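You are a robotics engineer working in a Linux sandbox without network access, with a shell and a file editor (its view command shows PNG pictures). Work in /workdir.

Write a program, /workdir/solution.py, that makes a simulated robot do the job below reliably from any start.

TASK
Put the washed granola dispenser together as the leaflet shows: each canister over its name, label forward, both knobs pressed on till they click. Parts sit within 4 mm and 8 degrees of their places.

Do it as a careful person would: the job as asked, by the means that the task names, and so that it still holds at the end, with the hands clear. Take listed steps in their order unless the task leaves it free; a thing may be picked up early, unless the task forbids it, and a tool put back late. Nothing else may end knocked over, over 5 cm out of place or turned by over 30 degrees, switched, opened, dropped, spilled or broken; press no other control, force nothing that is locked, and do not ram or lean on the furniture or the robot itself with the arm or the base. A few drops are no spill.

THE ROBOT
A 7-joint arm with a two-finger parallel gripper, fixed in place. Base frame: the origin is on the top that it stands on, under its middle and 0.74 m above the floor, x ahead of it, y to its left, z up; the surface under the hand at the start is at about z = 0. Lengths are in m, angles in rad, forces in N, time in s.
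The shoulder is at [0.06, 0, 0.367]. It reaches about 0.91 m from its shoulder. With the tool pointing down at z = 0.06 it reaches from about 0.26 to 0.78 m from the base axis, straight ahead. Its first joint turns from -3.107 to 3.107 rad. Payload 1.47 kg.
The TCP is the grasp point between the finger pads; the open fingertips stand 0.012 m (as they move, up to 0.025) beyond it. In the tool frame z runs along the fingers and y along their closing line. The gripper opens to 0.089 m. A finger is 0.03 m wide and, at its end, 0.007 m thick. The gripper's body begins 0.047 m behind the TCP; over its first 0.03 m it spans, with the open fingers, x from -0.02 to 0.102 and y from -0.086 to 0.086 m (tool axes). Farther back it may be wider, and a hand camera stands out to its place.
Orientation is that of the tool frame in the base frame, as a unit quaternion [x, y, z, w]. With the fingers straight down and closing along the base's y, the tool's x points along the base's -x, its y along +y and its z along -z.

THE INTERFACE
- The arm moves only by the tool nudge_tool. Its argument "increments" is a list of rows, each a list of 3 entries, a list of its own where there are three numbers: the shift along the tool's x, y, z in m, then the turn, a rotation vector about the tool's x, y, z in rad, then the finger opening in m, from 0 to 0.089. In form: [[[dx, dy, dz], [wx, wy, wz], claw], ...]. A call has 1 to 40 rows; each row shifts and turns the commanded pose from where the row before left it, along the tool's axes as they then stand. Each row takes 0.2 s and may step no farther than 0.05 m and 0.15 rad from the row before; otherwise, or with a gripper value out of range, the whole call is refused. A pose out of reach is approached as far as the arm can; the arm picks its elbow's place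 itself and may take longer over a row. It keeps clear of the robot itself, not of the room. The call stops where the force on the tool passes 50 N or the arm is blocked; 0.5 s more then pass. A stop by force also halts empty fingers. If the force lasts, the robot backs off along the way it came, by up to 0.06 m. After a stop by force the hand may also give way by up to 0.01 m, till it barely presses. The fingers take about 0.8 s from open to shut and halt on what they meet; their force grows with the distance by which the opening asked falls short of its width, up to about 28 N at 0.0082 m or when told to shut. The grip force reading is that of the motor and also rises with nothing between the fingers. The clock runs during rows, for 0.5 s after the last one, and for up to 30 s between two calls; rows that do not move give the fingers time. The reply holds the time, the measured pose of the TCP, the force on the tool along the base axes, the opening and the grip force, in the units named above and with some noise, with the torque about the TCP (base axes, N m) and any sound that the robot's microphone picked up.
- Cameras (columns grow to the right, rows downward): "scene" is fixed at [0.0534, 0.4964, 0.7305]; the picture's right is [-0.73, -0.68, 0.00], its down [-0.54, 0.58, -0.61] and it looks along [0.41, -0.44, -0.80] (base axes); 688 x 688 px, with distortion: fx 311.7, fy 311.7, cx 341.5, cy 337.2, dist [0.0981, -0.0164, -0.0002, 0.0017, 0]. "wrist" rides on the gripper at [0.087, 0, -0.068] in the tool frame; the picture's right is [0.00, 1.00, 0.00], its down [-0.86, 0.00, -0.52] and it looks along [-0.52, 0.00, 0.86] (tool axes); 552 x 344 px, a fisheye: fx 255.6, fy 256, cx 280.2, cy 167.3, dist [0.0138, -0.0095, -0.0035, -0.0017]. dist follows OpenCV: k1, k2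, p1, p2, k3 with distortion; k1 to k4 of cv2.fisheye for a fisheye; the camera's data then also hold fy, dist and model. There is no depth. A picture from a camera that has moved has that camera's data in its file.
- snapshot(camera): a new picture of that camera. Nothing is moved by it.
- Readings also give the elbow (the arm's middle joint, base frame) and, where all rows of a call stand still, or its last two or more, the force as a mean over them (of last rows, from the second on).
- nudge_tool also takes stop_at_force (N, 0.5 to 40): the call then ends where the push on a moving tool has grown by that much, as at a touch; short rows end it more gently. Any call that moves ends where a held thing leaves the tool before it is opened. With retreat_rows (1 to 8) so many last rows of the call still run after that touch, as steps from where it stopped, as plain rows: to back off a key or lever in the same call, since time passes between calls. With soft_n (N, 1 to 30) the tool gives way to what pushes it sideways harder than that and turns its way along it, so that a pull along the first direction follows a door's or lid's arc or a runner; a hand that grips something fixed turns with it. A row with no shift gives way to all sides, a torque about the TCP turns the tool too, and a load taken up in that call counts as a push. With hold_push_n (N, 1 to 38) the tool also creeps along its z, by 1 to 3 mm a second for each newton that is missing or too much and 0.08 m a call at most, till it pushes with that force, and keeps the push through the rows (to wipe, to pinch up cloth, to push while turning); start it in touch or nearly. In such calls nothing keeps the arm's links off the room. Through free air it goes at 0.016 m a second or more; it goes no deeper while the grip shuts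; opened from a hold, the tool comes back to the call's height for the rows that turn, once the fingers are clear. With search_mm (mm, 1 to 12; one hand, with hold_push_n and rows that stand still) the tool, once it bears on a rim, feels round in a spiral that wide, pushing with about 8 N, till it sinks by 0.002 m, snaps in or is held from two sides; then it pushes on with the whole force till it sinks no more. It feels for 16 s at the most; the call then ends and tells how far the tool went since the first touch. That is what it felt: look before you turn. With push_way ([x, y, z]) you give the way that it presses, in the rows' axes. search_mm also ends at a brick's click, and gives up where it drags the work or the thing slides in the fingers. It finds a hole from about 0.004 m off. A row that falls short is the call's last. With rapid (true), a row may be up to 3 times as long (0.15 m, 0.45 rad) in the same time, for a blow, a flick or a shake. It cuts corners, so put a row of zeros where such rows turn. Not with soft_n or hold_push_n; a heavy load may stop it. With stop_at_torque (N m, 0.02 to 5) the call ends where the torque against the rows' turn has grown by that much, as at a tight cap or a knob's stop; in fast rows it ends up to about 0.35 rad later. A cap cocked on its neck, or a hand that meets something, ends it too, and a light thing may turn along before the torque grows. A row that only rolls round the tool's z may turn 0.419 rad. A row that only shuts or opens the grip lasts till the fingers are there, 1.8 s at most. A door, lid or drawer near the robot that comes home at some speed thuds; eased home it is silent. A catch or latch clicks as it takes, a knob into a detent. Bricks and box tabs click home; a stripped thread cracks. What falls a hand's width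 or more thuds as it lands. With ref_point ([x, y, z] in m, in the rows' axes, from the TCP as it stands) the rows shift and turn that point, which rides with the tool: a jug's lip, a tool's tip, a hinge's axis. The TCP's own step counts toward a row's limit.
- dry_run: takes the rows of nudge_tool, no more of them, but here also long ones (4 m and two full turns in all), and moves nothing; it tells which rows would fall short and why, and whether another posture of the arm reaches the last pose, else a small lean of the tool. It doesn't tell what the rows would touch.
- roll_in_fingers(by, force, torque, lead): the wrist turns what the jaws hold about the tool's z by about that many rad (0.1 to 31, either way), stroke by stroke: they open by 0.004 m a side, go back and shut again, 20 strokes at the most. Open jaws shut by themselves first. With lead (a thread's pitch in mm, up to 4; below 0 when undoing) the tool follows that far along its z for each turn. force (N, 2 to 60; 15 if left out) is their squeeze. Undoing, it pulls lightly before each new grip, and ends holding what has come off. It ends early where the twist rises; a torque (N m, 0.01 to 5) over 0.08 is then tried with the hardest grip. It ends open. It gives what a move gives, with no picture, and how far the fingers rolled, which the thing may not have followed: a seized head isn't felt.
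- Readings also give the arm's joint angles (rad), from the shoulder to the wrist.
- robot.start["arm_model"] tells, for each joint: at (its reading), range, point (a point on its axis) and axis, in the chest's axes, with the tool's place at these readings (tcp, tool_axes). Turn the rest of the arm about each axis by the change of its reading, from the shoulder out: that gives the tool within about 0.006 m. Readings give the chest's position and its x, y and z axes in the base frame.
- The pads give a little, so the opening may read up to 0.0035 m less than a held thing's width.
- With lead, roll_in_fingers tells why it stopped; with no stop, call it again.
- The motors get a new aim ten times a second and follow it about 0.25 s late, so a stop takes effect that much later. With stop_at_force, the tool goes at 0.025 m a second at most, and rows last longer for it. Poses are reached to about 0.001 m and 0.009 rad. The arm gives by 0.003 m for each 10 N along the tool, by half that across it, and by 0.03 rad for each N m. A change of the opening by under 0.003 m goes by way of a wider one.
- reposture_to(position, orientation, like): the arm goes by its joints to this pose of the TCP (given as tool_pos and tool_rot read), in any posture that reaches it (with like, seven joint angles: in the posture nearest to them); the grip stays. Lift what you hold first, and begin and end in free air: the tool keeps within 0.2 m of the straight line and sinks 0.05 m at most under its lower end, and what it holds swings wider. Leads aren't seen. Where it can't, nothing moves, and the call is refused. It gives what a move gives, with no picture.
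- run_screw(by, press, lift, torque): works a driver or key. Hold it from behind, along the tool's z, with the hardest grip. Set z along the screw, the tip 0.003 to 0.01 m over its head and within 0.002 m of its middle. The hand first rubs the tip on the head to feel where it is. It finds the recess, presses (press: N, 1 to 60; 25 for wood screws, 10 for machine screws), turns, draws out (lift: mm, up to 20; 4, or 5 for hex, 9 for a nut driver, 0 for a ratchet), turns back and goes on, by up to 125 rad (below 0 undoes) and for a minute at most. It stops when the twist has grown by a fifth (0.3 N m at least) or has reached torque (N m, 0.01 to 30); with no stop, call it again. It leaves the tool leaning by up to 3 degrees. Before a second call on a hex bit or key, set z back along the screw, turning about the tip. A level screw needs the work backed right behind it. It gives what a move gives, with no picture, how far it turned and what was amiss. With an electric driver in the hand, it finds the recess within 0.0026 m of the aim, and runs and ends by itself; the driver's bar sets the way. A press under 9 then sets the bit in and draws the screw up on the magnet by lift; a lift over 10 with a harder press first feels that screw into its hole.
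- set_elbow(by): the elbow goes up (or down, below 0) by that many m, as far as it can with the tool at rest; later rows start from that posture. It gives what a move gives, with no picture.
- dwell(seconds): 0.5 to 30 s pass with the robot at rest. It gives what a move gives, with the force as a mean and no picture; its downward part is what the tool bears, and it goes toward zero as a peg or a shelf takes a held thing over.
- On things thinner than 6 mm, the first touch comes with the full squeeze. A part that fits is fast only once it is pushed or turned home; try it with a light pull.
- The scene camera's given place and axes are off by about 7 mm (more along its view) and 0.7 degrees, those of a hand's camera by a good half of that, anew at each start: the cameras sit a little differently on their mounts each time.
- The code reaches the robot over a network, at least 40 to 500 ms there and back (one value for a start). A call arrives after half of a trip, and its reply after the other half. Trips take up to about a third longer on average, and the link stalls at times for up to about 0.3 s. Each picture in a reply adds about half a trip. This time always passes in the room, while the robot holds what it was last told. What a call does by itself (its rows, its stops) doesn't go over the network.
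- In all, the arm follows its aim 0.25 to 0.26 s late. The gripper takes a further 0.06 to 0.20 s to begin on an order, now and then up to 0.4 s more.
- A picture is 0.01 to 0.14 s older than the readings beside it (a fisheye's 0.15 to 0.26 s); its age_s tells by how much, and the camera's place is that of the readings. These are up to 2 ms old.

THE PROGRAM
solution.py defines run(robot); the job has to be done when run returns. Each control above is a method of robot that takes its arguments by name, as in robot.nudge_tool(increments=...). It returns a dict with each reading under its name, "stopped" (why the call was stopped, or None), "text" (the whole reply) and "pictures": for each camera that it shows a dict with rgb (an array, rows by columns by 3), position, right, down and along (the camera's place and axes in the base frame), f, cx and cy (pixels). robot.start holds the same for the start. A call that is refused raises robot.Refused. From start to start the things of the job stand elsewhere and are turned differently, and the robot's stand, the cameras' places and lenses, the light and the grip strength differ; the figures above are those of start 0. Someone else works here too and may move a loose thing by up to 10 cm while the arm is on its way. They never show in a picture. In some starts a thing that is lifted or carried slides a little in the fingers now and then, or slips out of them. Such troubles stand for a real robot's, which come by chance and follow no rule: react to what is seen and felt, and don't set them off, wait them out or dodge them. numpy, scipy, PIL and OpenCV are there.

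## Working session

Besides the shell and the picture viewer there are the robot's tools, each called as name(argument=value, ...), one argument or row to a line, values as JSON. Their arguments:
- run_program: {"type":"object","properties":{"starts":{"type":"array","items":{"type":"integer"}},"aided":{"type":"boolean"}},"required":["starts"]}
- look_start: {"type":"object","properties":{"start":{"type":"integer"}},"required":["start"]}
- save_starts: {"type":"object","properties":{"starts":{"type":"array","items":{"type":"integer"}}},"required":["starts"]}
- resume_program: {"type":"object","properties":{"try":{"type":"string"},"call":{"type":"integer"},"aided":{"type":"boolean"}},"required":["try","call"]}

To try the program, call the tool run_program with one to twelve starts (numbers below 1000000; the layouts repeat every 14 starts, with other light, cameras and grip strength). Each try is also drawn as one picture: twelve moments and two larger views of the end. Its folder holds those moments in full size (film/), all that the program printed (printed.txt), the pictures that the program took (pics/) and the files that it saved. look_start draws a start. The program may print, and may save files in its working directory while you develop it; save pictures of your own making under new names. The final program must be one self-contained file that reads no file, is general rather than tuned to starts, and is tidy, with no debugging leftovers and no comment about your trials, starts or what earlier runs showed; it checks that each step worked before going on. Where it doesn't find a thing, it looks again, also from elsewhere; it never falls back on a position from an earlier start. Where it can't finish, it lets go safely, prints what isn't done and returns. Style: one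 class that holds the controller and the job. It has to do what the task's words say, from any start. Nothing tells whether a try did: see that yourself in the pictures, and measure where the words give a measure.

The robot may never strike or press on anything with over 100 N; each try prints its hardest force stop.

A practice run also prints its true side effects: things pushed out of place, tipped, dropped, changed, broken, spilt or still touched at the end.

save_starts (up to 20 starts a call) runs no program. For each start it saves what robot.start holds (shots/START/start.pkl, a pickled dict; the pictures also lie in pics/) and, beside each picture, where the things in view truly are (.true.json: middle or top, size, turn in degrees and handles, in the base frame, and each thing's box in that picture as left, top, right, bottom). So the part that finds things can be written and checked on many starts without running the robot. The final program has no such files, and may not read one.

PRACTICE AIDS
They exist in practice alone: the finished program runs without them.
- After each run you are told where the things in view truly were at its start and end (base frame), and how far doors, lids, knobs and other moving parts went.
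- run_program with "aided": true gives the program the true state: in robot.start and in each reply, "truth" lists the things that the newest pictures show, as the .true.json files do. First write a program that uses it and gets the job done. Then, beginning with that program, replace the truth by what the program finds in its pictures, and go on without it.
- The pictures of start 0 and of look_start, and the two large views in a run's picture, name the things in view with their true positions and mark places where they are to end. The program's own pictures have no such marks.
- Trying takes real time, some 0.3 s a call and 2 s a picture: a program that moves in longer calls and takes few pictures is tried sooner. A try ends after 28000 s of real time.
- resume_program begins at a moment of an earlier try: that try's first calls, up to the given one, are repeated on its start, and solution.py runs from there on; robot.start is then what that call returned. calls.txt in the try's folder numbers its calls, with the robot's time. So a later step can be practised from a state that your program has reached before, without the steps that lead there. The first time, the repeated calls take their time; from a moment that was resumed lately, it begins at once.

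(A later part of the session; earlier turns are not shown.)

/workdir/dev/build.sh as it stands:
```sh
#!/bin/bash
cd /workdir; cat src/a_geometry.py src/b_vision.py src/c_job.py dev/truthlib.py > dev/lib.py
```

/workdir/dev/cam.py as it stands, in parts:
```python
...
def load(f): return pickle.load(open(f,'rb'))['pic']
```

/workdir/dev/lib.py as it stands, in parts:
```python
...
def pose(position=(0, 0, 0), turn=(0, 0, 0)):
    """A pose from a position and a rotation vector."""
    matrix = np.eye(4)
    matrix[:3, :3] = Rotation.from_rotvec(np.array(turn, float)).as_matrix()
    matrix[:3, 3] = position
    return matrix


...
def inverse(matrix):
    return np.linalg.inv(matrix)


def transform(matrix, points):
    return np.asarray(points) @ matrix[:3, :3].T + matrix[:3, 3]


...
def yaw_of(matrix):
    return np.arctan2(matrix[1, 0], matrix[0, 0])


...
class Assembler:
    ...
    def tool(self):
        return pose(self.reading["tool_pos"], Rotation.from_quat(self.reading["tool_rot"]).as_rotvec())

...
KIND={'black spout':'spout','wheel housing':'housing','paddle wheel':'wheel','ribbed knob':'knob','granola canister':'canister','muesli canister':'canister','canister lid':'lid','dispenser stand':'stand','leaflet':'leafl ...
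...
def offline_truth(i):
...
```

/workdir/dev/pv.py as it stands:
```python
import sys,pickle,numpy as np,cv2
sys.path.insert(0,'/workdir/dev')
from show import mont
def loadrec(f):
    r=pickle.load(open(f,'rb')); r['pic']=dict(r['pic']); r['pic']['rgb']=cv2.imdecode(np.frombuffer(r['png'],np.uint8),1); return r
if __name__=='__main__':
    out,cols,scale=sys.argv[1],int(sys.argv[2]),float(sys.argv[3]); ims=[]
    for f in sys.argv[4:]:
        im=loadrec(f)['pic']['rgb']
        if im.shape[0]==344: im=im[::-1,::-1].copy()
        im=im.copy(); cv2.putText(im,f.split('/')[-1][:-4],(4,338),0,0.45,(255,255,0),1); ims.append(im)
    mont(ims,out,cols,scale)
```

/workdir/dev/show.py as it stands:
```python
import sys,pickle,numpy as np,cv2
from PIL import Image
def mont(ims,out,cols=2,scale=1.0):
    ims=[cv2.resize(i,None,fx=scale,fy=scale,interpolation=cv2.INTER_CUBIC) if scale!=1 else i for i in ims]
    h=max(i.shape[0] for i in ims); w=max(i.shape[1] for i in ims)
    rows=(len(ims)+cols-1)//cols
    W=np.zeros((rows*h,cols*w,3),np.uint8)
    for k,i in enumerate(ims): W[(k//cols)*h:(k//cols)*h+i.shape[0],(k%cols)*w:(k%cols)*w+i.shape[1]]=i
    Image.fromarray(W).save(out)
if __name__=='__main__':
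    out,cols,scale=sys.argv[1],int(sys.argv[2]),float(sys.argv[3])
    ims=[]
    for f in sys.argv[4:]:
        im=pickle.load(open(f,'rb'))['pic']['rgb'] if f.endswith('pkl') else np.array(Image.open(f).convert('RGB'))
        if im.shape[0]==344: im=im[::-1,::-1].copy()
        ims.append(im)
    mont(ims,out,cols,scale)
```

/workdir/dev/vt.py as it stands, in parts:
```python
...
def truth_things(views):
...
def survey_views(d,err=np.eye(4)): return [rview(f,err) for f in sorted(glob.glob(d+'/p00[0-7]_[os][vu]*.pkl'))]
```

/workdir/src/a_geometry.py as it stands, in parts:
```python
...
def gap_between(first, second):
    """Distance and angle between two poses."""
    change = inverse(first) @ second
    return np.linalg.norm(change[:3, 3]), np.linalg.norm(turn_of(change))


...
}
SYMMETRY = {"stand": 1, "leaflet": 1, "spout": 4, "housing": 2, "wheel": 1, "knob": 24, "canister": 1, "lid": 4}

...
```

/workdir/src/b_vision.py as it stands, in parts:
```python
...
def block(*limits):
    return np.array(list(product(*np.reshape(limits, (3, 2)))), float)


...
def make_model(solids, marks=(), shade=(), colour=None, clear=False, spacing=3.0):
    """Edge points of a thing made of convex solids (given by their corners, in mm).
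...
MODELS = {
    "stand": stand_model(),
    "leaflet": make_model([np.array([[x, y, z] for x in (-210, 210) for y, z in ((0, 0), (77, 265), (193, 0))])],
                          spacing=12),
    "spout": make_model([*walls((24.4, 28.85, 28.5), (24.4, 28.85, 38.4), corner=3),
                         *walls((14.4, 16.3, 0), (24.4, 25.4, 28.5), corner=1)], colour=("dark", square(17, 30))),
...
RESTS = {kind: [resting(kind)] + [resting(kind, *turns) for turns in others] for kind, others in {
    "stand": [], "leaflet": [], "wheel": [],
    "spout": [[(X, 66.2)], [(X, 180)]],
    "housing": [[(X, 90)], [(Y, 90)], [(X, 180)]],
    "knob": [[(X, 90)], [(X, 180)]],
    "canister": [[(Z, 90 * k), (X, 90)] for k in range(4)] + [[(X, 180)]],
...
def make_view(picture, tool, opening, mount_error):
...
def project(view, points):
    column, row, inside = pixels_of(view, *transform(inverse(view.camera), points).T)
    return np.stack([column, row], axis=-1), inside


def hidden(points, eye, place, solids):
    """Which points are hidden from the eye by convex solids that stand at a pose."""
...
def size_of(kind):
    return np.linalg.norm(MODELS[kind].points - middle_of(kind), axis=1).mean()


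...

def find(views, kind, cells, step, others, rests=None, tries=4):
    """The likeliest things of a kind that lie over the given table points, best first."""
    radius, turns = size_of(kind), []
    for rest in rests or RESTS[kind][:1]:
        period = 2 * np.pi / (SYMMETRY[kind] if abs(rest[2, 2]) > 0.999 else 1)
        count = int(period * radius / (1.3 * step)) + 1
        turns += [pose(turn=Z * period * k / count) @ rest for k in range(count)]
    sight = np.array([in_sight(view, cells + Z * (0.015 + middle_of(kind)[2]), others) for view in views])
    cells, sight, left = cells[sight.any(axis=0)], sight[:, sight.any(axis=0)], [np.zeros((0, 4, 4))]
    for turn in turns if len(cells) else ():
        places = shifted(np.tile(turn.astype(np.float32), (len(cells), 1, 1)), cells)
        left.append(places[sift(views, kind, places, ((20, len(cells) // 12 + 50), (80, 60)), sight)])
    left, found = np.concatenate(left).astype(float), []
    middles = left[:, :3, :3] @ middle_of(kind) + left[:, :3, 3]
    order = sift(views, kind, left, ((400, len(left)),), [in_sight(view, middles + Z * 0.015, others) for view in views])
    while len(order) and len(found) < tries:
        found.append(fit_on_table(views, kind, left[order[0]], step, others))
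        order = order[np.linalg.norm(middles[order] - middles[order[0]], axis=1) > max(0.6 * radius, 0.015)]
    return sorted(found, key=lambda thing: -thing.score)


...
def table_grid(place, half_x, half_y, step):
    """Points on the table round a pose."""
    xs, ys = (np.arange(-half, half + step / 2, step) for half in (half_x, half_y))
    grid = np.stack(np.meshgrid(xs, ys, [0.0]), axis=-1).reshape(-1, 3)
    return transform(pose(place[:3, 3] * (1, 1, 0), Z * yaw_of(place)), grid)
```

View /workdir/start0/pics/000_scene.png

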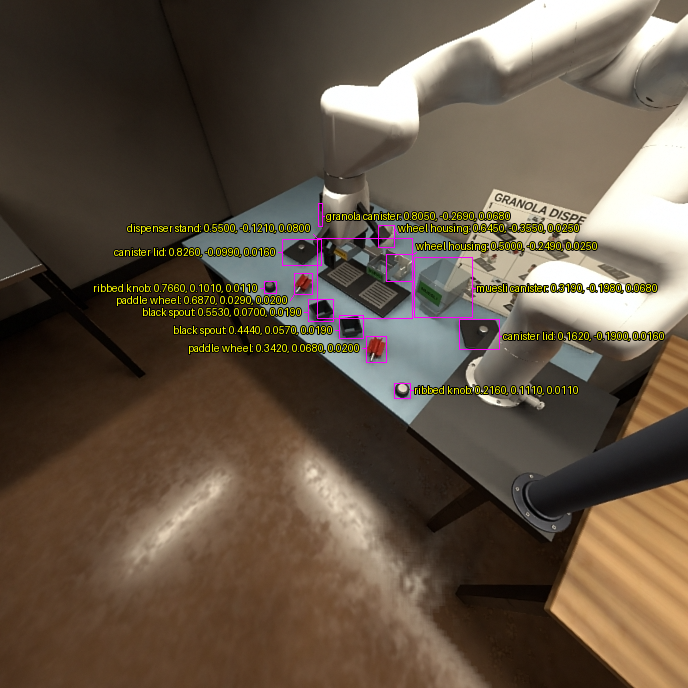

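View /workdir/start0/pics/000_wrist.png

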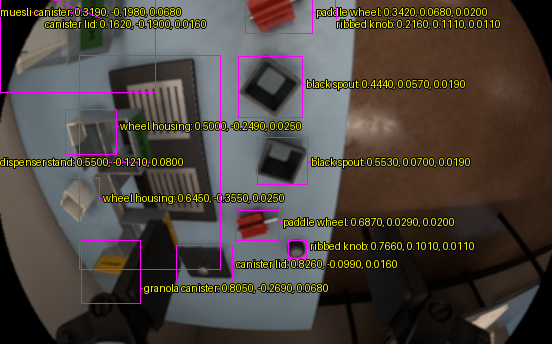

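```bash
cd /workdir; ls runs/012_start22 | tr '\n' ' '; cat runs/012_start22/log.txt | cut -c1-170 | head -90
```

```text
calls.txt film film.png log.txt p000_over.pkl p001_scene.pkl p002_survey.pkl p003_survey.pkl p004_survey.pkl p005_survey.pkl p006_survey.pkl p007_survey.pkl p008_pick_spout.pkl p009_near_spout.pkl p010_held_spout.pkl p011_hover_spout.pkl p012_entry_spout.pkl p013_down_spout.pkl p014_done_spout.pkl p015_pick_spout.pkl p016_near_spout.pkl p017_pick_spout.pkl p018_near_spout.pkl p019_held_spout.pkl p020_hover_spout.pkl p021_entry_spout.pkl p022_down_spout.pkl p023_done_spout.pkl p024_pick_housing.pkl p025_near_housing.pkl p026_held_housing.pkl p027_hover_housing.pkl p028_entry_housing.pkl p029_down_housing.pkl p030_done_housing.pkl p031_pick_housing.pkl p032_near_housing.pkl p033_held_housing.pkl p034_hover_housing.pkl p035_entry_housing.pkl p036_down_housing.pkl p037_done_housing.pkl p038_pick_wheel.pkl p039_near_wheel.pkl p040_held_wheel.pkl p041_hover_wheel.pkl p042_entry_wheel.pkl p043_down_wheel.pkl p044_done_wheel.pkl p045_pick_wheel.pkl p046_near_wheel.pkl p047_held_wheel.pkl p048_hover_wheel.pkl p049_entry_wheel.pkl p050_down_wheel.pkl p051_done_wheel.pkl p052_pick_knob.pkl p053_near_knob.pkl p054_held_knob.pkl p055_hover_knob.pkl p056_entry_knob.pkl p057_down_knob.pkl p058_done_knob.pkl p059_pick_knob.pkl p060_near_knob.pkl p061_held_knob.pkl p062_hover_knob.pkl p063_entry_knob.pkl p064_down_knob.pkl p065_done_knob.pkl p066_pick_canister.pkl p067_near_canister.pkl p068_held_canister.pkl p069_hover_canister.pkl p070_entry_canister.pkl p071_down_canister.pkl p072_done_canister.pkl p073_pick_canister.pkl p074_near_canister.pkl p075_held_canister.pkl p076_hover_canister.pkl p077_entry_canister.pkl p078_down_canister.pkl p079_done_canister.pkl p080_pick_lid.pkl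 p081_near_lid.pkl p082_held_lid.pkl p083_hover_lid.pkl p084_entry_lid.pkl p085_down_lid.pkl p086_done_lid.pkl p087_pick_lid.pkl p088_near_lid.pkl p089_held_lid.pkl p090_hover_lid.pkl p091_entry_lid.pkl p092_down_lid.pkl p093_done_lid.pkl pics printed.txt solution.py view 0 -0.14 True [-0.522  0.073 -0.038  1.906 -0.281  1.634  2.628] [ 0.3437 -0.2604  0.3455]
view -0.3 -0.12 True [ 0.017 -0.316  0.026  2.323 -0.356  1.553  2.48 ] [ 0.3413 -0.0736  0.3458]
view -0.3 0.12 True [ 0.881 -0.25   0.04   2.253 -0.312  1.583  2.552] [0.2963 0.1839 0.3465]
view 0 0.14 True [ 0.286 -0.044 -0.079  2.089 -0.564  1.265  1.998] [ 0.5021 -0.0224  0.3465]
view 0.3 0.12 True [-0.188  0.641 -0.03   1.192 -0.543  1.234  1.524] [ 0.6927 -0.246   0.3465]
view 0.3 -0.12 True [-0.586  0.318 -0.019  1.712 -0.578  0.867  1.29 ] [ 0.5318 -0.4187  0.3468]
15 things
spout -1 lean 16.0 cost 0.3062
   gripped t 51.6 F [0.3, 0.5, -0.3] op 0.058 28.0 None ['mean force: [-0.02, 0.16, 0.33]']
   held t 55.7 off(tool) [-0.7 -0.2 -0.3] tilt 0 op 0.058
   hover t 60.7 off(tool) [-0.9  0.3 -0.3] tilt 0 op 0.058
   entry t 69.1 off(tool) [-0.4 -0.3  0.1] tilt 0 op 0.058
   down t 71.2 F [0.0, -0.5, -0.6] op 0.058 28.0 None []
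   above seat [-0.832   0.2585  1.4022]
   truth spout in stand [-72.832   -0.7071 106.    ] yaw 90.0 tilt 0 [0.087, 0.125]
spout 1 lean 8.0 cost 0.1373
MOVED late (np.float64(0.05200961449578342), np.float64(0.06981317007977327))
spout 1 lean 8.0 cost 0.1415
   gripped t 111.7 F [-1.0, 0.7, -0.9] op 0.0582 27.7 None ['mean force: [-0.15, -0.05, 0.11]']
   held t 115.9 off(tool) [ 0.7 -0.2  0. ] tilt 0 op 0.0582
   hover t 121.5 off(tool) [ 0.6 -0.3  0. ] tilt 0 op 0.0582
   entry t 129.6 off(tool) [ 0.8  0.5 -0.3] tilt 0 op 0.0582
   down t 132.0 F [-2.1, -0.5, -0.6] op 0.0582 28.1 None []
   above seat [-0.4408  0.9333 -0.4774]
   truth spout in stand [ 71.4178  -0.7071 106.    ] yaw 180.0 tilt 0 [0.087, 0.125]
housing -1 lean 48.0 cost 1.9329
   gripped t 158.8 F [0.6, -0.3, -0.1] op 0.0579 27.7 None ['mean force: [0.07, 0.01, 0.26]']
   held t 162.9 off(tool) [-0.3 -0.6  0.9] tilt 0 op 0.0579
   hover t 168.0 off(tool) [-0.9  0.3  0.5] tilt 0 op 0.0579
   entry t 175.9 off(tool) [-0.7  0.4  0.6] tilt 0 op 0.0579
   down t 179.6 F [0.6, -0.1, 0.5] op 0.0579 28.2 stopped in row 13: []
   above seat [0.3701 1.3171 0.0996]
   truth housing in stand [-71.4178  -2.1213 150.    ] yaw 0.0 tilt 0 [0.125, 0.175]
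housing 1 lean 0.0 cost 0.0938
   gripped t 208.3 F [0.0, 0.4, 0.3] op 0.0581 27.8 None ['mean force: [-0.07, -0.05, 0.12]']
   held t 212.6 off(tool) [-0.4  0.2  0.7] tilt 0 op 0.0581
   hover t 219.6 off(tool) [-0.4  0.6  0.8] tilt 0 op 0.0581
   entry t 225.8 off(tool) [-0.4  0.6  1. ] tilt 0 op 0.0581
   down t 229.5 F [-0.1, 0.6, -0.2] op 0.0581 27.9 stopped in row 13: []
   above seat [0.2663 1.0929 0.9   ]
   truth housing in stand [ 72.1249  -1.4142 150.    ] yaw 180.0 tilt 0 [0.125, 0.175]
wheel -1 lean 16.0 cost 1.0843
   gripped t 256.1 F [0.1, -1.1, 0.3] op 0.0081 28.2 None ['mean force: [0.08, -0.4, -0.12]']
   held t 260.2 off(tool) [-0.  -0.4  0.6] tilt 90 op 0.0081
   hover t 269.8 off(tool) [-0.1  0.2 -0.8] tilt 90 op 0.0081
   entry t 277.5 off(tool) [ 0.4 -0.1 -0.5] tilt 90 op 0.0081
   down t 286.1 F [0.2, -0.1, 0.2] op 0.0081 27.8 stopped in row 36: []
   above seat [-0.7613 -0.7566 -0.1046]
   truth wheel in stand [-73.5391 -12.7279 150.    ] yaw 0.0 tilt 90 [0.128, 0.172]
wheel 1 lean 0.0 cost 0.1267
   gripped t 312.0 F [0.0, -0.5, 0.2] op 0.008 28.4 None ['mean force: [0.12, 0.08, 0.1]']
   held t 316.2 off(tool) [ 0.7 -0.1 -0.1] tilt 90 op 0.008
   hover t 320.9 off(tool) [ 0.7  0.1 -0.5] tilt 90 op 0.008
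   entry t 328.2 off(tool) [0.4 0.1 0.2] tilt 90 op 0.008
   down t 336.2 F [-1.4, 0.3, 0.8] op 0.008 28.1 stopped in row 35: []
   above seat [-0.6529 -1.551  -0.1   ]
   truth wheel in stand [ 70.7107 -12.7279 150.    ] yaw 0.0 tilt 90 [0.126, 0.174]
knob -1 lean 40.0 cost 1.5108
   gripped t 362.7 F [-0.4, 0.3, 1.3] op 0.034 27.8 None ['mean force: [-0.23, -0.23, 0.21]']
   held t 366.7 off(tool) [0.3 0.2 0.5] tilt 0 op 0.034
   hover t 373.0 off(tool) [-0.  -0.4  0.4] tilt 90 op 0.034
   entry t 380.9 off(tool) [-0.1 -0.1  0.4] tilt 90 op 0.034
   down t 386.0 F [-0.2, -0.1, -0.6] op 0.034 27.4 stopped in row 18: ['heard: snap']
   above seat [-0.9734  0.9273  0.3398]
   truth knob in stand [-72.832  -45.9619 150.    ] yaw 0.0 tilt 90 [0.128, 0.172]
knob 1 lean 48.0 cost 1.339
   gripped t 418.1 F [0.1, 0.3, 0.2] op 0.0357 27.9 None ['mean force: [0.03, 0.03, 0.1]']
   held t 422.3 off(tool) [-0.6  0.1  0.5] tilt 0 op 0.0357
   hover t 428.0 off(tool) [-0.8 -0.1  0.8] tilt 90 op 0.0357
   entry t 435.8 off(tool) [-0.2  0.2  0.4] tilt 90 op 0.0357
   down t 440.4 F [-0.1, 0.7, 1.0] op 0.0357 27.9 stopped in row 18: ['heard: snap']
   above seat [0.7613 0.6917 0.1697]
   truth knob in stand [ 73.5391 -46.669  150.    ] yaw 180.0 tilt 90 [0.125, 0.175]
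canister -1 lean 0.0 cost 0.1345
   gripped t 471.8 F [0.0, -0.7, 0.0] op 0.0025 25.5 None ['mean force: [0.25, -0.01, -0.3]']
   held t 475.9 off(tool) [-1.   1.   0.6] tilt 1 op 0.0025
   hover t 480.9 off(tool) [-0.6  0.7  0.3] tilt 1 op 0.0025
   entry t 488.8 off(tool) [-0.5  0.8 -0.1] tilt 0 op 0.0025
   down t 492.4 F [-0.1, 0.5, -3.2] op 0.0025 25.0 stopped in row 13: []
   above seat [0.7767 0.3858 0.3   ]
   truth canister in stand [-70.7107  -2.8284 231.    ] yaw 0.0 tilt 0 [0.164, 0.299]
canister 1 lean 24.0 cost 0.8964
   gripped t 521.5 F [0.6, 0.1, 0.1] op 0.0029 25.5 None ['mean force: [-0.1, 0.13, 0.09]']
   held t 525.5 off(tool) [-1.  -1.  -0.3] tilt 0 op 0.0029
   hover t 530.8 off(tool) [-1.1 -0.7  0.4] tilt 0 op 0.0029
   entry t 536.6 off(tool) [-1.2 -0.6  0.1] tilt 0 op 0.0029
   down t 540.4 F [0.2, 0.5, -1.2] op 0.0029 25.3 stopped in row 13: []
   above seat [-1.001   0.7924  0.2603]
   truth canister in stand [ 70.7107   0.     231.    ] yaw 0.0 tilt 0 [0.164, 0.299]
lid -1 lean 24.0 cost 0.6534
```

```bash
cd /workdir; d=runs/012_start22; python dev/pv.py v/a.png 4 0.85 $d/p01[0124]_* $d/p03[3457]_* $d/p04[7-9]_* $d/p051_* $d/p05[4568]_* $d/p07[5679]_* $d/p089_* $d/p09[013]_*
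```

```text
(no output)
```

View /workdir/v/a.png

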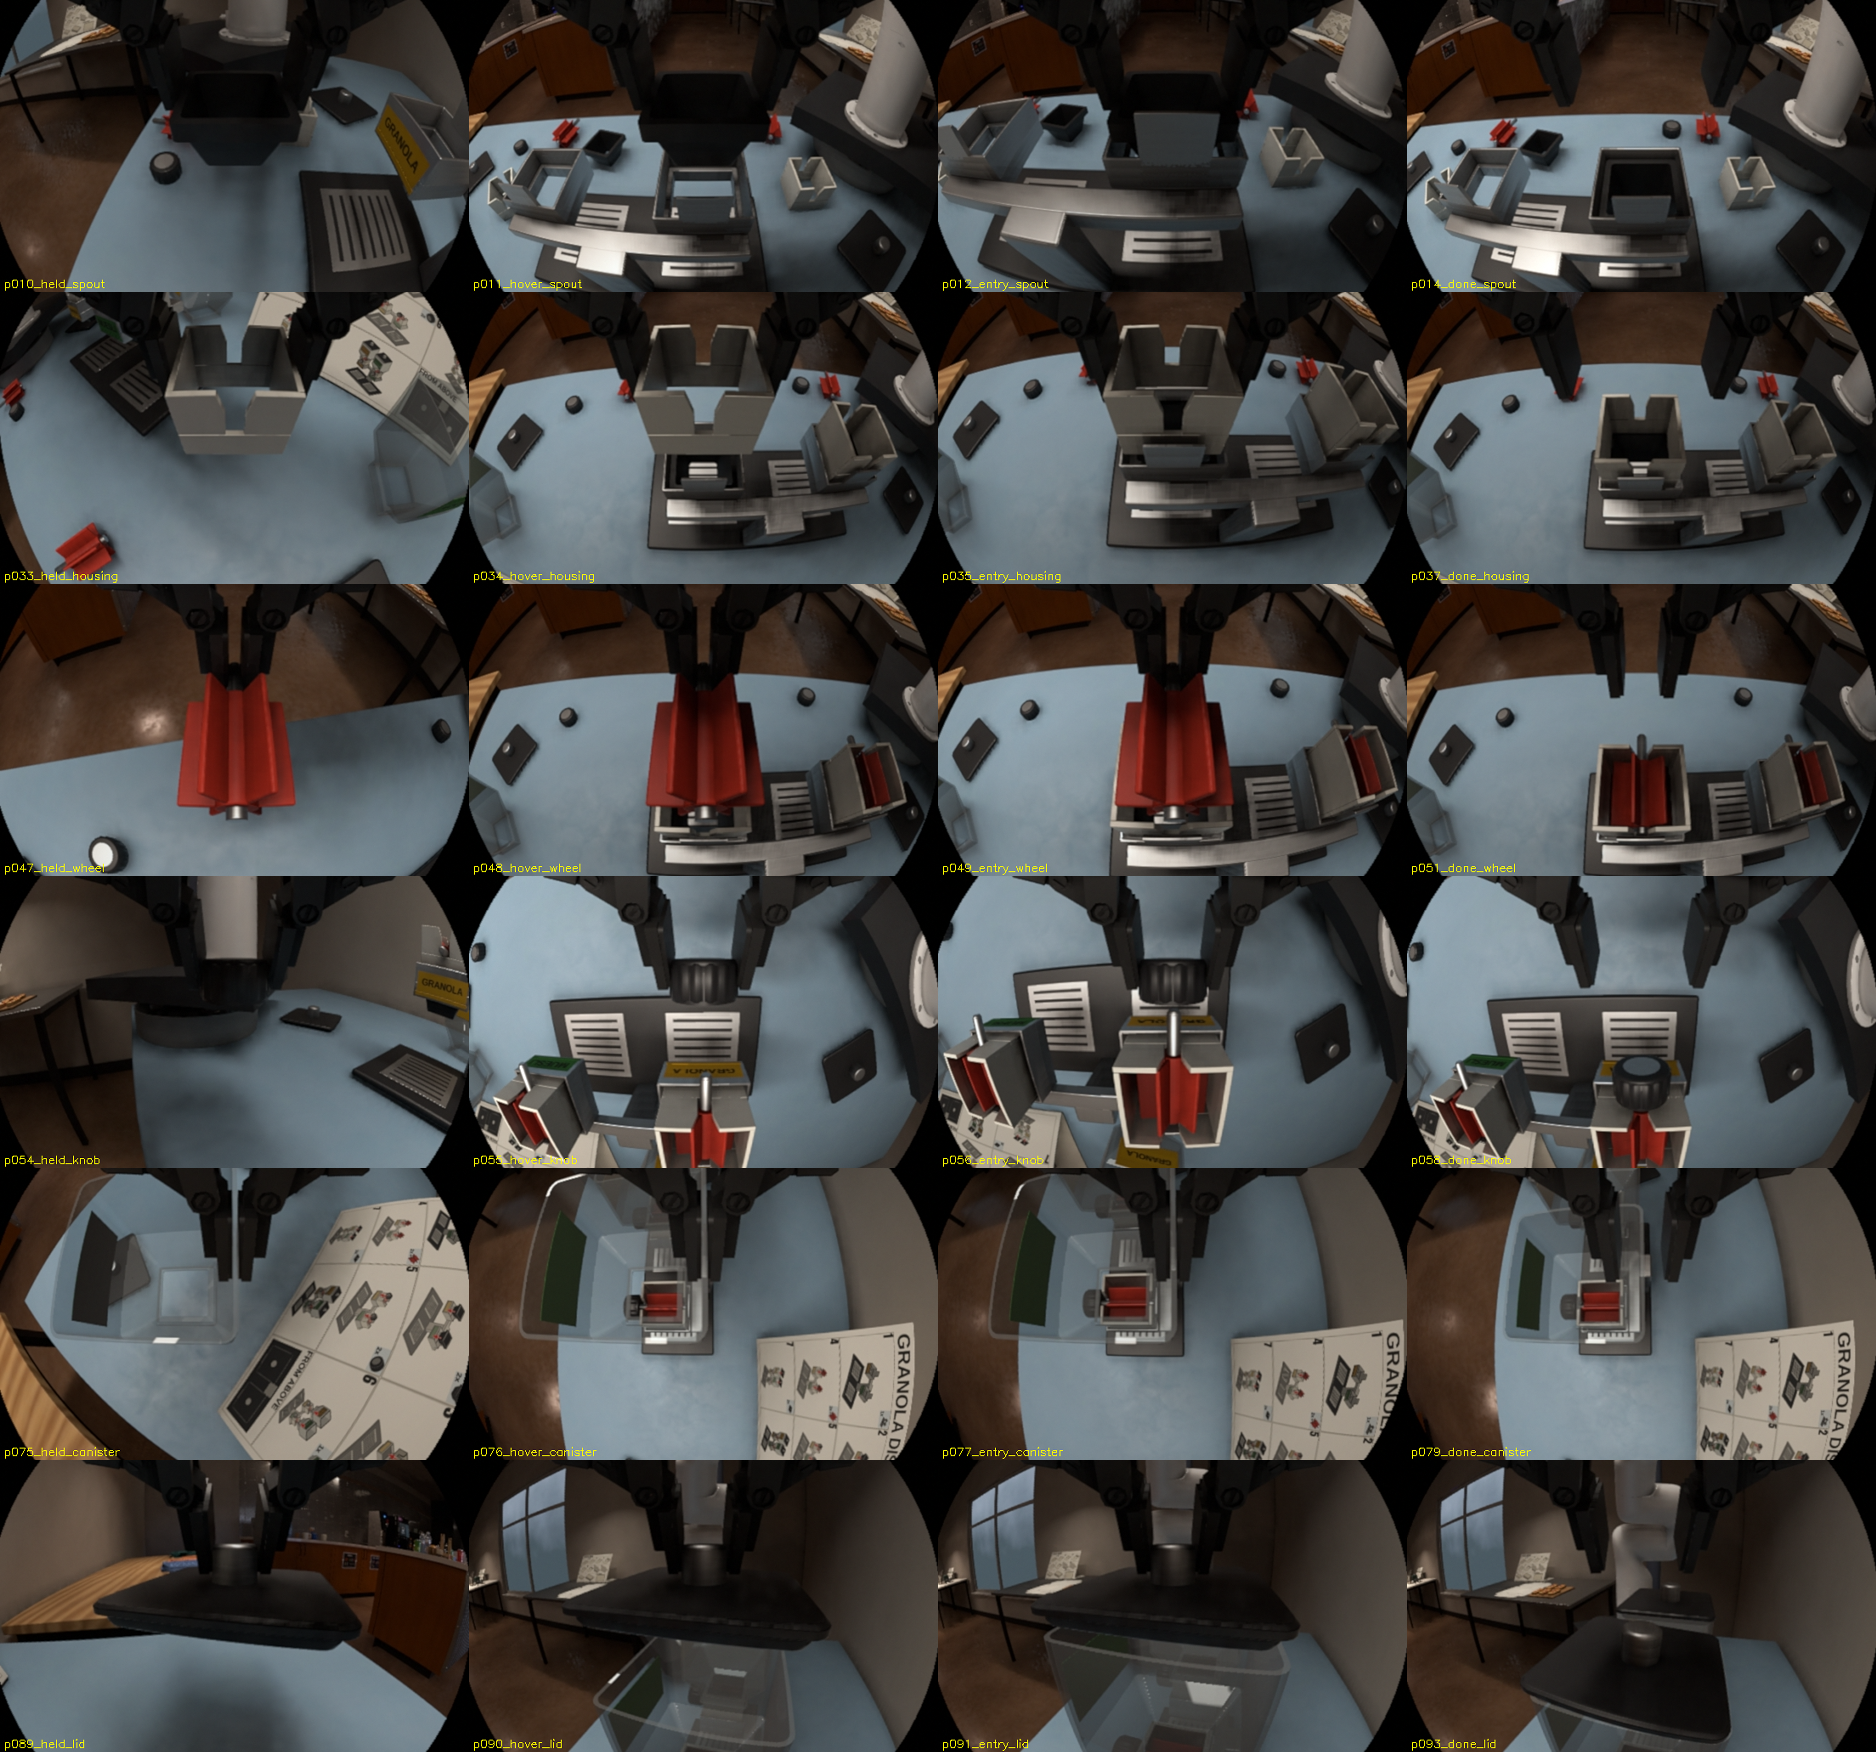

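```bash
cd /workdir; bash dev/build.sh; cd dev; cat > t3.py <<'E'
from vt import *
for i in range(14):
    th=offline_truth(i); st=[t for t in th if t.kind=='stand'][0]; S=pickle.load(open(f'../shots/{i}/start.pkl','rb'))
    inv=inverse(st.pose); lf=[t for t in th if t.kind=='leaflet'][0]
    print(i,'stand',st.pose[:2,3],round(np.degrees(yaw_of(st.pose))),'base in stand',inv[:2,3],'tcp',transform(inv,S['tool_pos']),'r',round(np.hypot(*S['tool_pos'][:2]),2),'q7',S['joint angles'][6],'leaf',(inv@lf.pose)[:2,3],round(np.degrees(yaw_of(inv@lf.pose))))
E
python t3.py; cd ..; grep -h -B4 -A3 LOST runs/012_start*/log.txt runs/010_start0/log.txt | cut -c1-150 | grep -v "^[a-z_ ]*:" | head -60
```

```text
0 stand [ 0.55 -0.12] -180 base in stand [ 0.55 -0.12] tcp [ 0.09 -0.18  0.29] r 0.46 q7 -2.492 leaf [0.38 0.18] 0
1 stand [ 0.26 -0.37] -45 base in stand [-0.45  0.08] tcp [-0.06 -0.03  0.27] r 0.4 q7 1.922 leaf [0.38 0.18] 0
2 stand [ 0.5  -0.17] 180 base in stand [ 0.5  -0.17] tcp [0.28 0.26 0.38] r 0.48 q7 1.915 leaf [0.4  0.16] 0
3 stand [0.5  0.07] 0 base in stand [-0.5  -0.07] tcp [-0.09  0.14  0.36] r 0.46 q7 -2.501 leaf [0.38 0.18] 0
4 stand [ 0.4  -0.13] 0 base in stand [-0.4   0.13] tcp [0.06 0.19 0.29] r 0.46 q7 -2.501 leaf [0.41 0.2 ] -1
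5 stand [ 0.4  -0.17] -180 base in stand [ 0.4  -0.17] tcp [-0.06 -0.1   0.31] r 0.46 q7 2.26 leaf [0.38 0.18] 0
6 stand [0.37 0.26] 45 base in stand [-0.45  0.08] tcp [-0.12 -0.25  0.3 ] r 0.46 q7 -2.751 leaf [0.38 0.18] 0
7 stand [ 0.5  -0.17] -180 base in stand [ 0.5  -0.17] tcp [0.23 0.2  0.37] r 0.46 q7 2.063 leaf [0.35 0.17] 1
8 stand [ 0.4  -0.16] -45 base in stand [-0.4  -0.17] tcp [-0.   -0.06  0.29] r 0.41 q7 2.438 leaf [0.38 0.18] 0
9 stand [0.45 0.12] 0 base in stand [-0.45 -0.12] tcp [ 0.01 -0.07  0.35] r 0.46 q7 -2.429 leaf [0.38 0.18] 0
10 stand [0.5  0.07] 0 base in stand [-0.5  -0.07] tcp [-0.11  0.12  0.3 ] r 0.44 q7 -2.498 leaf [0.38 0.18] 0
11 stand [0.4  0.17] 0 base in stand [-0.4  -0.17] tcp [ 0.11 -0.34  0.28] r 0.53 q7 2.758 leaf [0.38 0.18] 0
12 stand [0.4  0.17] 0 base in stand [-0.4  -0.17] tcp [ 0.1  -0.36  0.28] r 0.53 q7 2.723 leaf [0.38 0.18] 0
13 stand [0.5  0.07] 0 base in stand [-0.5  -0.07] tcp [-0.11  0.02  0.37] r 0.4 q7 -2.426 leaf [0.38 0.18] 0
view 0.3 -0.12 True [-0.155  0.679 -0.028  1.096  0.552  1.485 -1.829] [0.7015 0.0119 0.3471]
14 things
spout -1 lean 8.0 cost 0.159
   gripped t 53.8 F [-0.9, 0.1, 2.1] op 0.0578 27.6 None ['mean force: [-0.37, -0.22, 1.83]']
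LOST lift2 spout t 57.8 tool [0.4652 0.0302 0.1557] 19, -0.532]
joints allow a turn about the tool's z of: [3.665, -2.618]
--
spout 1 lean 8.0 cost 0.1366
   gripped t 78.9 F [-0.2, -0.2, 0.1] op 0.0578 27.8 None ['mean force: [-0.29, 0.2, -0.06]']
   held t 82.6 off(tool) [ 0.5 -0.4  0.8] tilt 0 op 0.0578
  travel failed the held thing left the tool; the commanded pose is now the measured one
LOST travel spout t 85.7 tool [0.4816 0.0168 0.2476] : 17.5
--
   above seat [-0.6 -0.2 -0.2]
   truth spout in stand [-72.  -1. 106.] yaw 0.0 tilt 0 [0.087, 0.125]
spout 1 lean 0.0 cost 0.0938
   gripped t 90.9 F [0.0, -0.3, 0.2] op 0.0579 27.8 None ['mean force: [0.12, 0.08, 0.22]']
LOST lift2 spout t 93.8 tool [ 0.5939 -0.1683  0.1502] .747, -0.752]
joints allow a turn about the tool's z of: [4.363, -2.967]
--
lid -1 lean 24.0 cost 0.565
  travel failed None
   gripped t 556.3 F [0.7, -1.2, 6.6] op 0.0441 21.7 None ['mean force: [0.06, -1.22, 7.33]', 'stops so far: 2, the hardest at 60 N']
  travel failed the held thing left the tool; the commanded pose is now the measured one
LOST travel lid t 564.0 tool [0.4249 0.0826 0.3391] 1, 2.128, 0.017, 1.382, -0.007]
```

```bash
cd /workdir/dev; cat > t4.py <<'E'
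from vt import *
HE=pickle.load(open('he.pkl','rb')); ims=[]
for d in sorted(HE)[:14]:
    V=survey_views(d,HE[d]); th=truth_things(V); st=[t for t in th if t.kind=='stand'][0]
    xs,ys=np.arange(-0.8,0.8,0.0035),np.arange(0.6,-0.5,-0.0035)
    G=np.stack(np.meshgrid(xs,ys,[0.]),-1).reshape(-1,3); P=transform(st.pose,G); out=np.zeros((len(P),3)); best=np.full(len(P),9.)
    for v in V:
        uv,ok=project(v,P); ok&=~hidden(P,v.camera[:3,3],v.tool,v.hand); dist=np.linalg.norm(P-v.camera[:3,3],axis=1); ok&=dist<best
        best[ok]=dist[ok]; out[ok]=v.rgb[uv[ok,1].round().astype(int),uv[ok,0].round().astype(int)]
    im=(255*(out/255)**0.7).astype(np.uint8).reshape(len(ys),len(xs),3).copy()
    for y in (-0.3,0.4): cv2.line(im,(0,int((0.6-y)/0.0035)),(999,int((0.6-y)/0.0035)),(255,0,255),1)
    for x in (-0.5,0.5): cv2.line(im,(int((x+.8)/0.0035),0),(int((x+.8)/0.0035),999),(255,0,255),1)
    cv2.putText(im,d[-2:],(4,14),0,0.5,(255,255,0),1); ims.append(im)
mont(ims,'../v/a.png',4,1)
E
python t4.py
```

```text
(no output)
```

View /workdir/v/a.png

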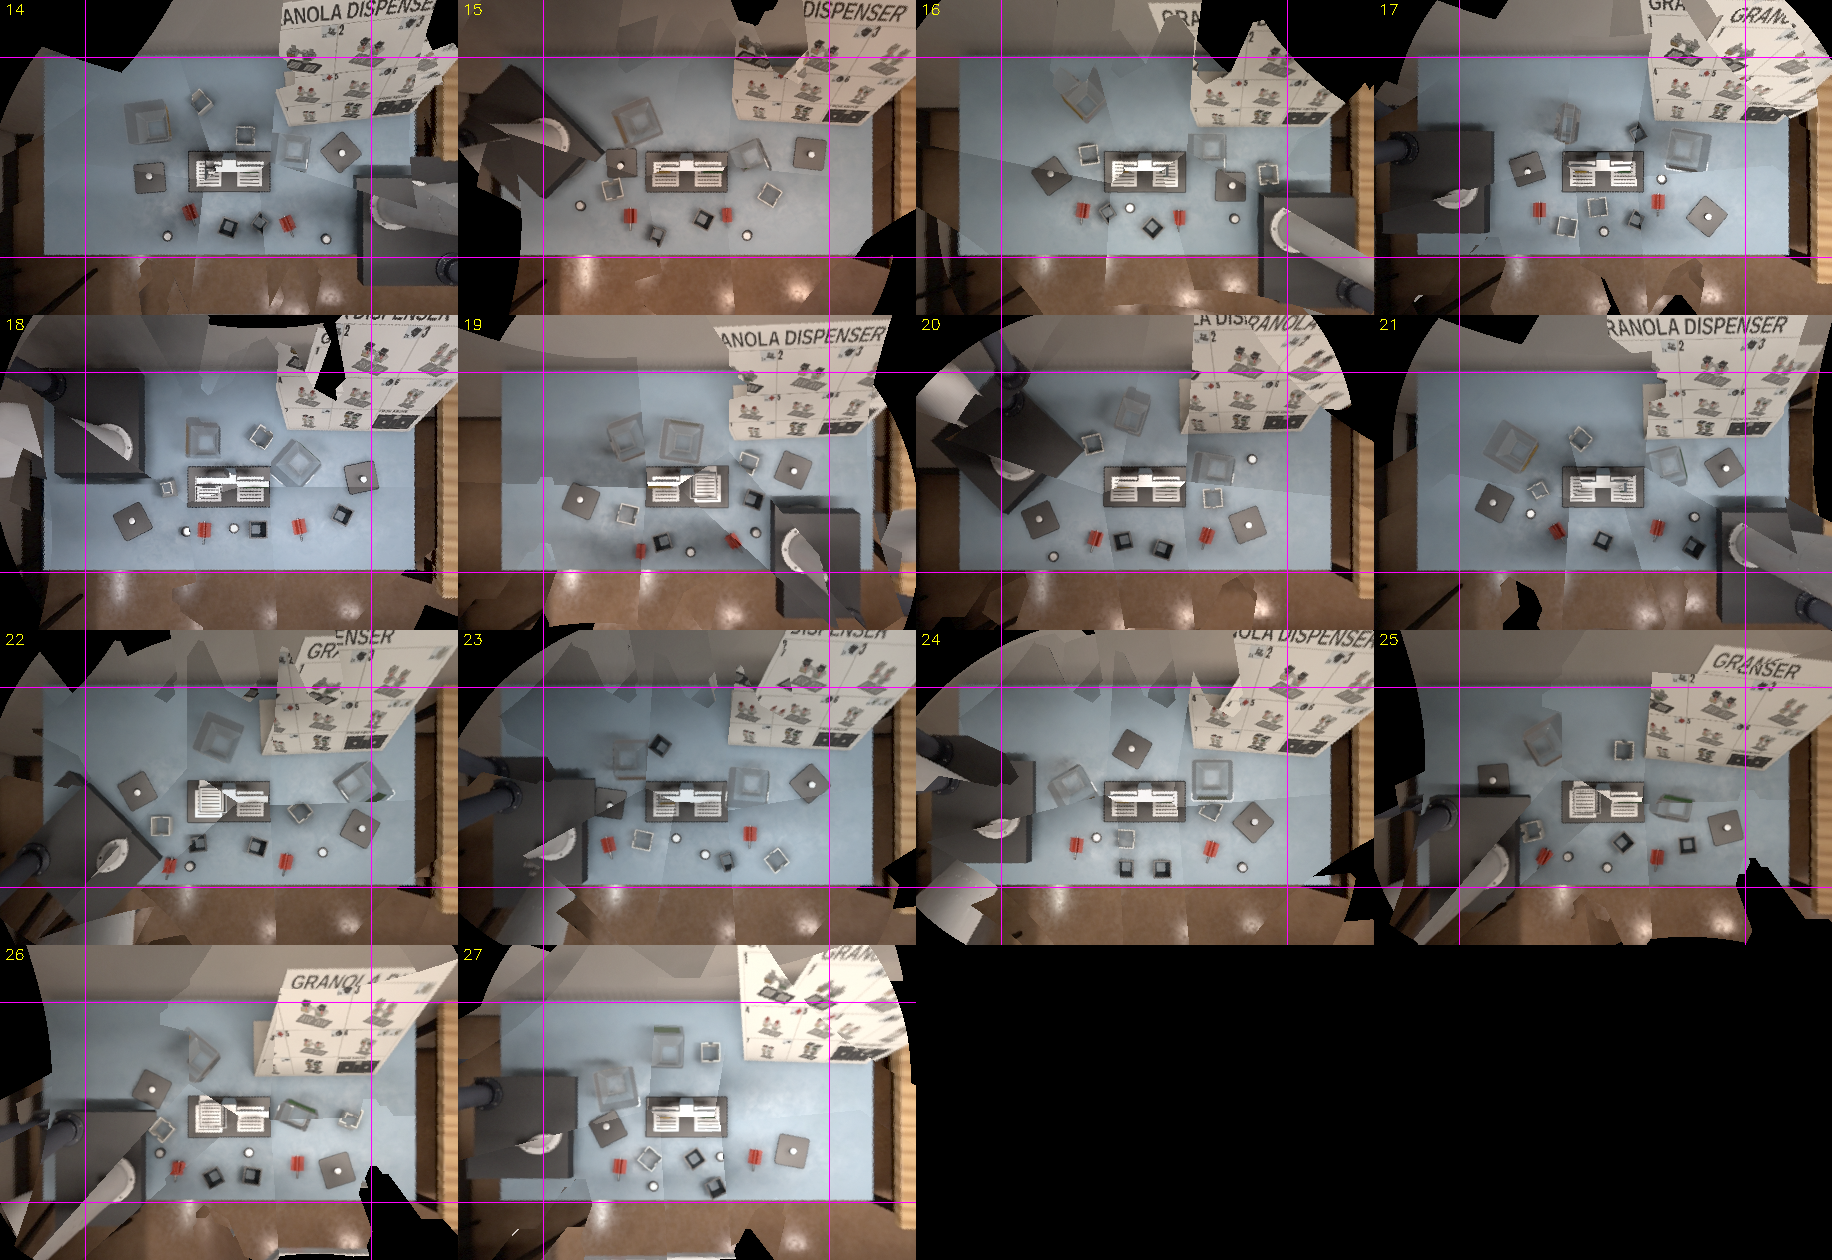

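```bash
cd /workdir; python - <<'E'
import re
s=open('src/b_vision.py').read()
s=s.replace('''    "leaflet": make_model([np.array''','''    "table": make_model([block(-650, 650, -348, 348, -20, 0)], spacing=12),
    "leaflet": make_model([np.array''')
s=s.replace('"stand": [], "leaflet": [], "wheel": [],','"table": [], "stand": [], "leaflet": [], "wheel": [],')
s=s.replace('''def find(views, kind, cells, step, others, rests=None, tries=4):
    """The likeliest things of a kind that lie over the given table points, best first."""
    radius, turns = size_of(kind), []
    for rest in rests or RESTS[kind][:1]:
        period = 2 * np.pi / (SYMMETRY[kind] if abs(rest[2, 2]) > 0.999 else 1)
        count = int(period * radius / (1.3 * step)) + 1
        turns += [pose(turn=Z * period * k / count) @ rest for k in range(count)]
''','''def find(views, kind, cells, step, others, rests=None, yaws=None, tries=4):
    """The likeliest things of a kind that lie over the given table points, best first."""
    radius, turns = size_of(kind), []
    for rest in rests or RESTS[kind][:1]:
        low, high = yaws or (0, 2 * np.pi / (SYMMETRY[kind] if abs(rest[2, 2]) > 0.999 else 1))
        count = int((high - low) * radius / (1.3 * step)) + 1
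        turns += [pose(turn=Z * yaw) @ rest for yaw in np.linspace(low, high, count, endpoint=False)]
''')
open('src/b_vision.py','w').write(s)
s=open('src/a_geometry.py').read()
s=s.replace('SYMMETRY = {"stand": 1, "leaflet": 1, "spout": 4, "housing": 2, "wheel": 1, "knob": 24, "canister": 1, "lid": 4}','SYMMETRY = {"table": 2, "stand": 1, "leaflet": 1,\n            "spout": 4, "housing": 2, "wheel": 1, "knob": 24, "canister": 1, "lid": 4}')
open('src/a_geometry.py','w').write(s)
E
bash dev/build.sh; cd dev; cat > t3.py <<'E'
from vt import *
HE=pickle.load(open('he.pkl','rb'))
cells=table_grid(np.eye(4),0.9,0.9,0.008); r=np.hypot(*cells[:,:2].T); cells=cells[(r>0.25)&(r<0.85)]
def rep(tag,v,st):
    t0=time.time(); F=find([v],'stand',cells,0.008,[],tries=3)
    uv,ok=project(v,transform(st.pose,MODELS['stand'].points))
    print(tag,'in',round(ok.mean(),2),[(round(f.score,2),f.seen,round(1000*gap_between(f.pose,st.pose)[0]),round(np.degrees(gap_between(f.pose,st.pose)[1]))) for f in F],round(time.time()-t0,1),flush=True)
if sys.argv[1]=='0':
  for d in sorted(HE):
    V=survey_views(d); th=truth_things(V); st=[t for t in th if t.kind=='stand'][0]; rep(d[-2:],V[0],st)
else:
  for i in range(14):
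    st=[t for t in offline_truth(i) if t.kind=='stand'][0]; S=pickle.load(open(f'../shots/{i}/start.pkl','rb'))
    rep('s%d'%i,make_view(S['pictures']['wrist'],pose(S['tool_pos'],Rotation.from_quat(S['tool_rot']).as_rotvec()),0.089,np.eye(4)),st)
E
(python t3.py 0 > o0.txt & python t3.py 1 > o1.txt; wait); cat o0.txt o1.txt | sed 's/np.float64//g'
```

```text
14 in 1.0 [((0.77), 1310, 4, 0), ((0.46), 1018, 52, 179), ((0.37), 1246, 142, 6)] 1.6
15 in 0.19 [((0.4), 1077, 453, 176), ((0.35), 470, 49, 7), ((0.31), 1024, 144, 173)] 1.3
16 in 1.0 [((0.7), 1269, 3, 0), ((0.44), 1044, 55, 177), ((0.41), 701, 679, 88)] 1.3
17 in 1.0 [((0.79), 1291, 4, 0), ((0.45), 1316, 53, 1), ((0.39), 1275, 144, 8)] 1.6
18 in 1.0 [((0.8), 1008, 9, 0), ((0.49), 1048, 137, 1), ((0.49), 1262, 56, 179)] 1.3
19 in 1.0 [((0.77), 1252, 2, 0), ((0.45), 1302, 143, 2), ((0.4), 1005, 58, 172)] 1.9
20 in 0.91 [((0.81), 1130, 3, 0), ((0.47), 1036, 56, 0), ((0.4), 967, 62, 177)] 1.3
21 in 0.67 [((0.79), 675, 1, 0), ((0.4), 931, 143, 3), ((0.4), 1008, 55, 177)] 1.5
22 in 1.0 [((0.76), 1216, 5, 0), ((0.45), 1253, 143, 0), ((0.32), 1000, 97, 91)] 1.1
23 in 1.0 [((0.49), 749, 12, 175), ((0.42), 1180, 145, 1), ((0.35), 943, 78, 177)] 1.5
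24 in 0.98 [((0.81), 907, 3, 0), ((0.59), 953, 145, 0), ((0.4), 829, 52, 177)] 1.2
25 in 1.0 [((0.67), 1092, 5, 1), ((0.42), 1123, 148, 2), ((0.4), 1064, 141, 1)] 1.4
26 in 1.0 [((0.71), 1059, 5, 0), ((0.44), 1020, 146, 1), ((0.38), 1044, 141, 3)] 1.4
27 in 0.74 [((0.65), 722, 6, 0), ((0.4), 739, 59, 172), ((0.28), 879, 60, 7)] 1.1
31 in 1.0 [((0.81), 1198, 4, 0), ((0.45), 1217, 139, 2), ((0.43), 1256, 53, 3)] 1.9
32 in 1.0 [((0.8), 1117, 4, 0), ((0.46), 1193, 140, 178), ((0.42), 1274, 60, 176)] 1.4
s0 in 1.0 [((0.69), 1137, 10, 0), ((0.49), 1032, 142, 0), ((0.31), 860, 61, 176)] 1.1
s1 in 1.0 [((0.73), 1263, 7, 0), ((0.62), 824, 144, 1), ((0.53), 1083, 147, 1)] 1.4
s2 in 1.0 [((0.43), 1115, 505, 59), ((0.38), 905, 140, 3), ((0.38), 779, 47, 162)] 1.4
s3 in 1.0 [((0.84), 983, 3, 0), ((0.57), 744, 141, 0), ((0.4), 1250, 62, 170)] 1.3
s4 in 0.76 [((0.54), 681, 4, 0), ((0.26), 1003, 70, 174), ((0.23), 1253, 457, 72)] 1.1
s5 in 0.7 [((0.64), 689, 6, 180), ((0.38), 1015, 147, 179), ((0.28), 1262, 74, 87)] 1.2
s6 in 0.74 [((0.77), 990, 2, 0), ((0.47), 1249, 145, 1), ((0.29), 830, 64, 173)] 1.2
s7 in 1.0 [((0.48), 778, 17, 7), ((0.38), 976, 135, 12), ((0.37), 1072, 67, 170)] 1.8
s8 in 1.0 [((0.68), 1270, 2, 0), ((0.44), 1210, 147, 0), ((0.44), 1096, 143, 0)] 1.3
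s9 in 0.93 [((0.72), 924, 5, 180), ((0.38), 1205, 142, 12), ((0.32), 936, 409, 55)] 1.2
s10 in 1.0 [((0.71), 886, 3, 0), ((0.39), 837, 156, 2), ((0.37), 827, 72, 0)] 1.4
s11 in 0.49 [((0.6), 592, 19, 180), ((0.36), 1249, 148, 8), ((0.33), 1273, 410, 9)] 1.1
s12 in 0.48 [((0.53), 728, 22, 6), ((0.43), 1245, 141, 4), ((0.41), 939, 237, 159)] 1.1
s13 in 1.0 [((0.74), 1178, 5, 180), ((0.42), 1060, 140, 6), ((0.41), 1093, 58, 1)] 1.5
```

```bash
cd /workdir/dev; cat > t5.py <<'E'
from vt import *
for d in sorted(glob.glob('../runs/012_start*')):
    known=[]; out=[]
    for f in sorted(glob.glob(d+'/p*.pkl')):
        r=pickle.load(open(f,'rb'))
        for t in r['truth']:
            c=np.array(t['centre'])
            if c[2]>0.09 and t['name']!='leaflet': continue
            same=[k for k in known if k[0]==t['name']]
            if any(np.linalg.norm(k[1]-c)<0.003 for k in same): continue
            if int(f.split('/')[-1][1:4])>7 and same and not any(x in f for x in('held','lost')): out.append('%s:%s %d'%(f.split('/')[-1][1:-4],KIND[t['name']],1000*min(np.linalg.norm(k[1]-c) for k in same)))
            known.append((t['name'],c))
    print(d[-2:],out)
E
python t5.py
```

```text
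21 ['056_done_knob:knob 189', '079_near_lid:canister 54']
22 ['016_near_spout:spout 52']
23 ['016_near_spout:spout 53']
24 []
25 []
26 []
27 ['052_entry_lid:spout 11', '052_entry_lid:knob 82', '052_entry_lid:stand 10', '054_done_lid:canister 38', '054_done_lid:lid 6', '054_done_lid:canister 4']
29 []
31 ['079_near_lid:stand 22', '090_done_lid:canister 15', '090_done_lid:lid 200']
32 ['016_near_spout:spout 67']
```

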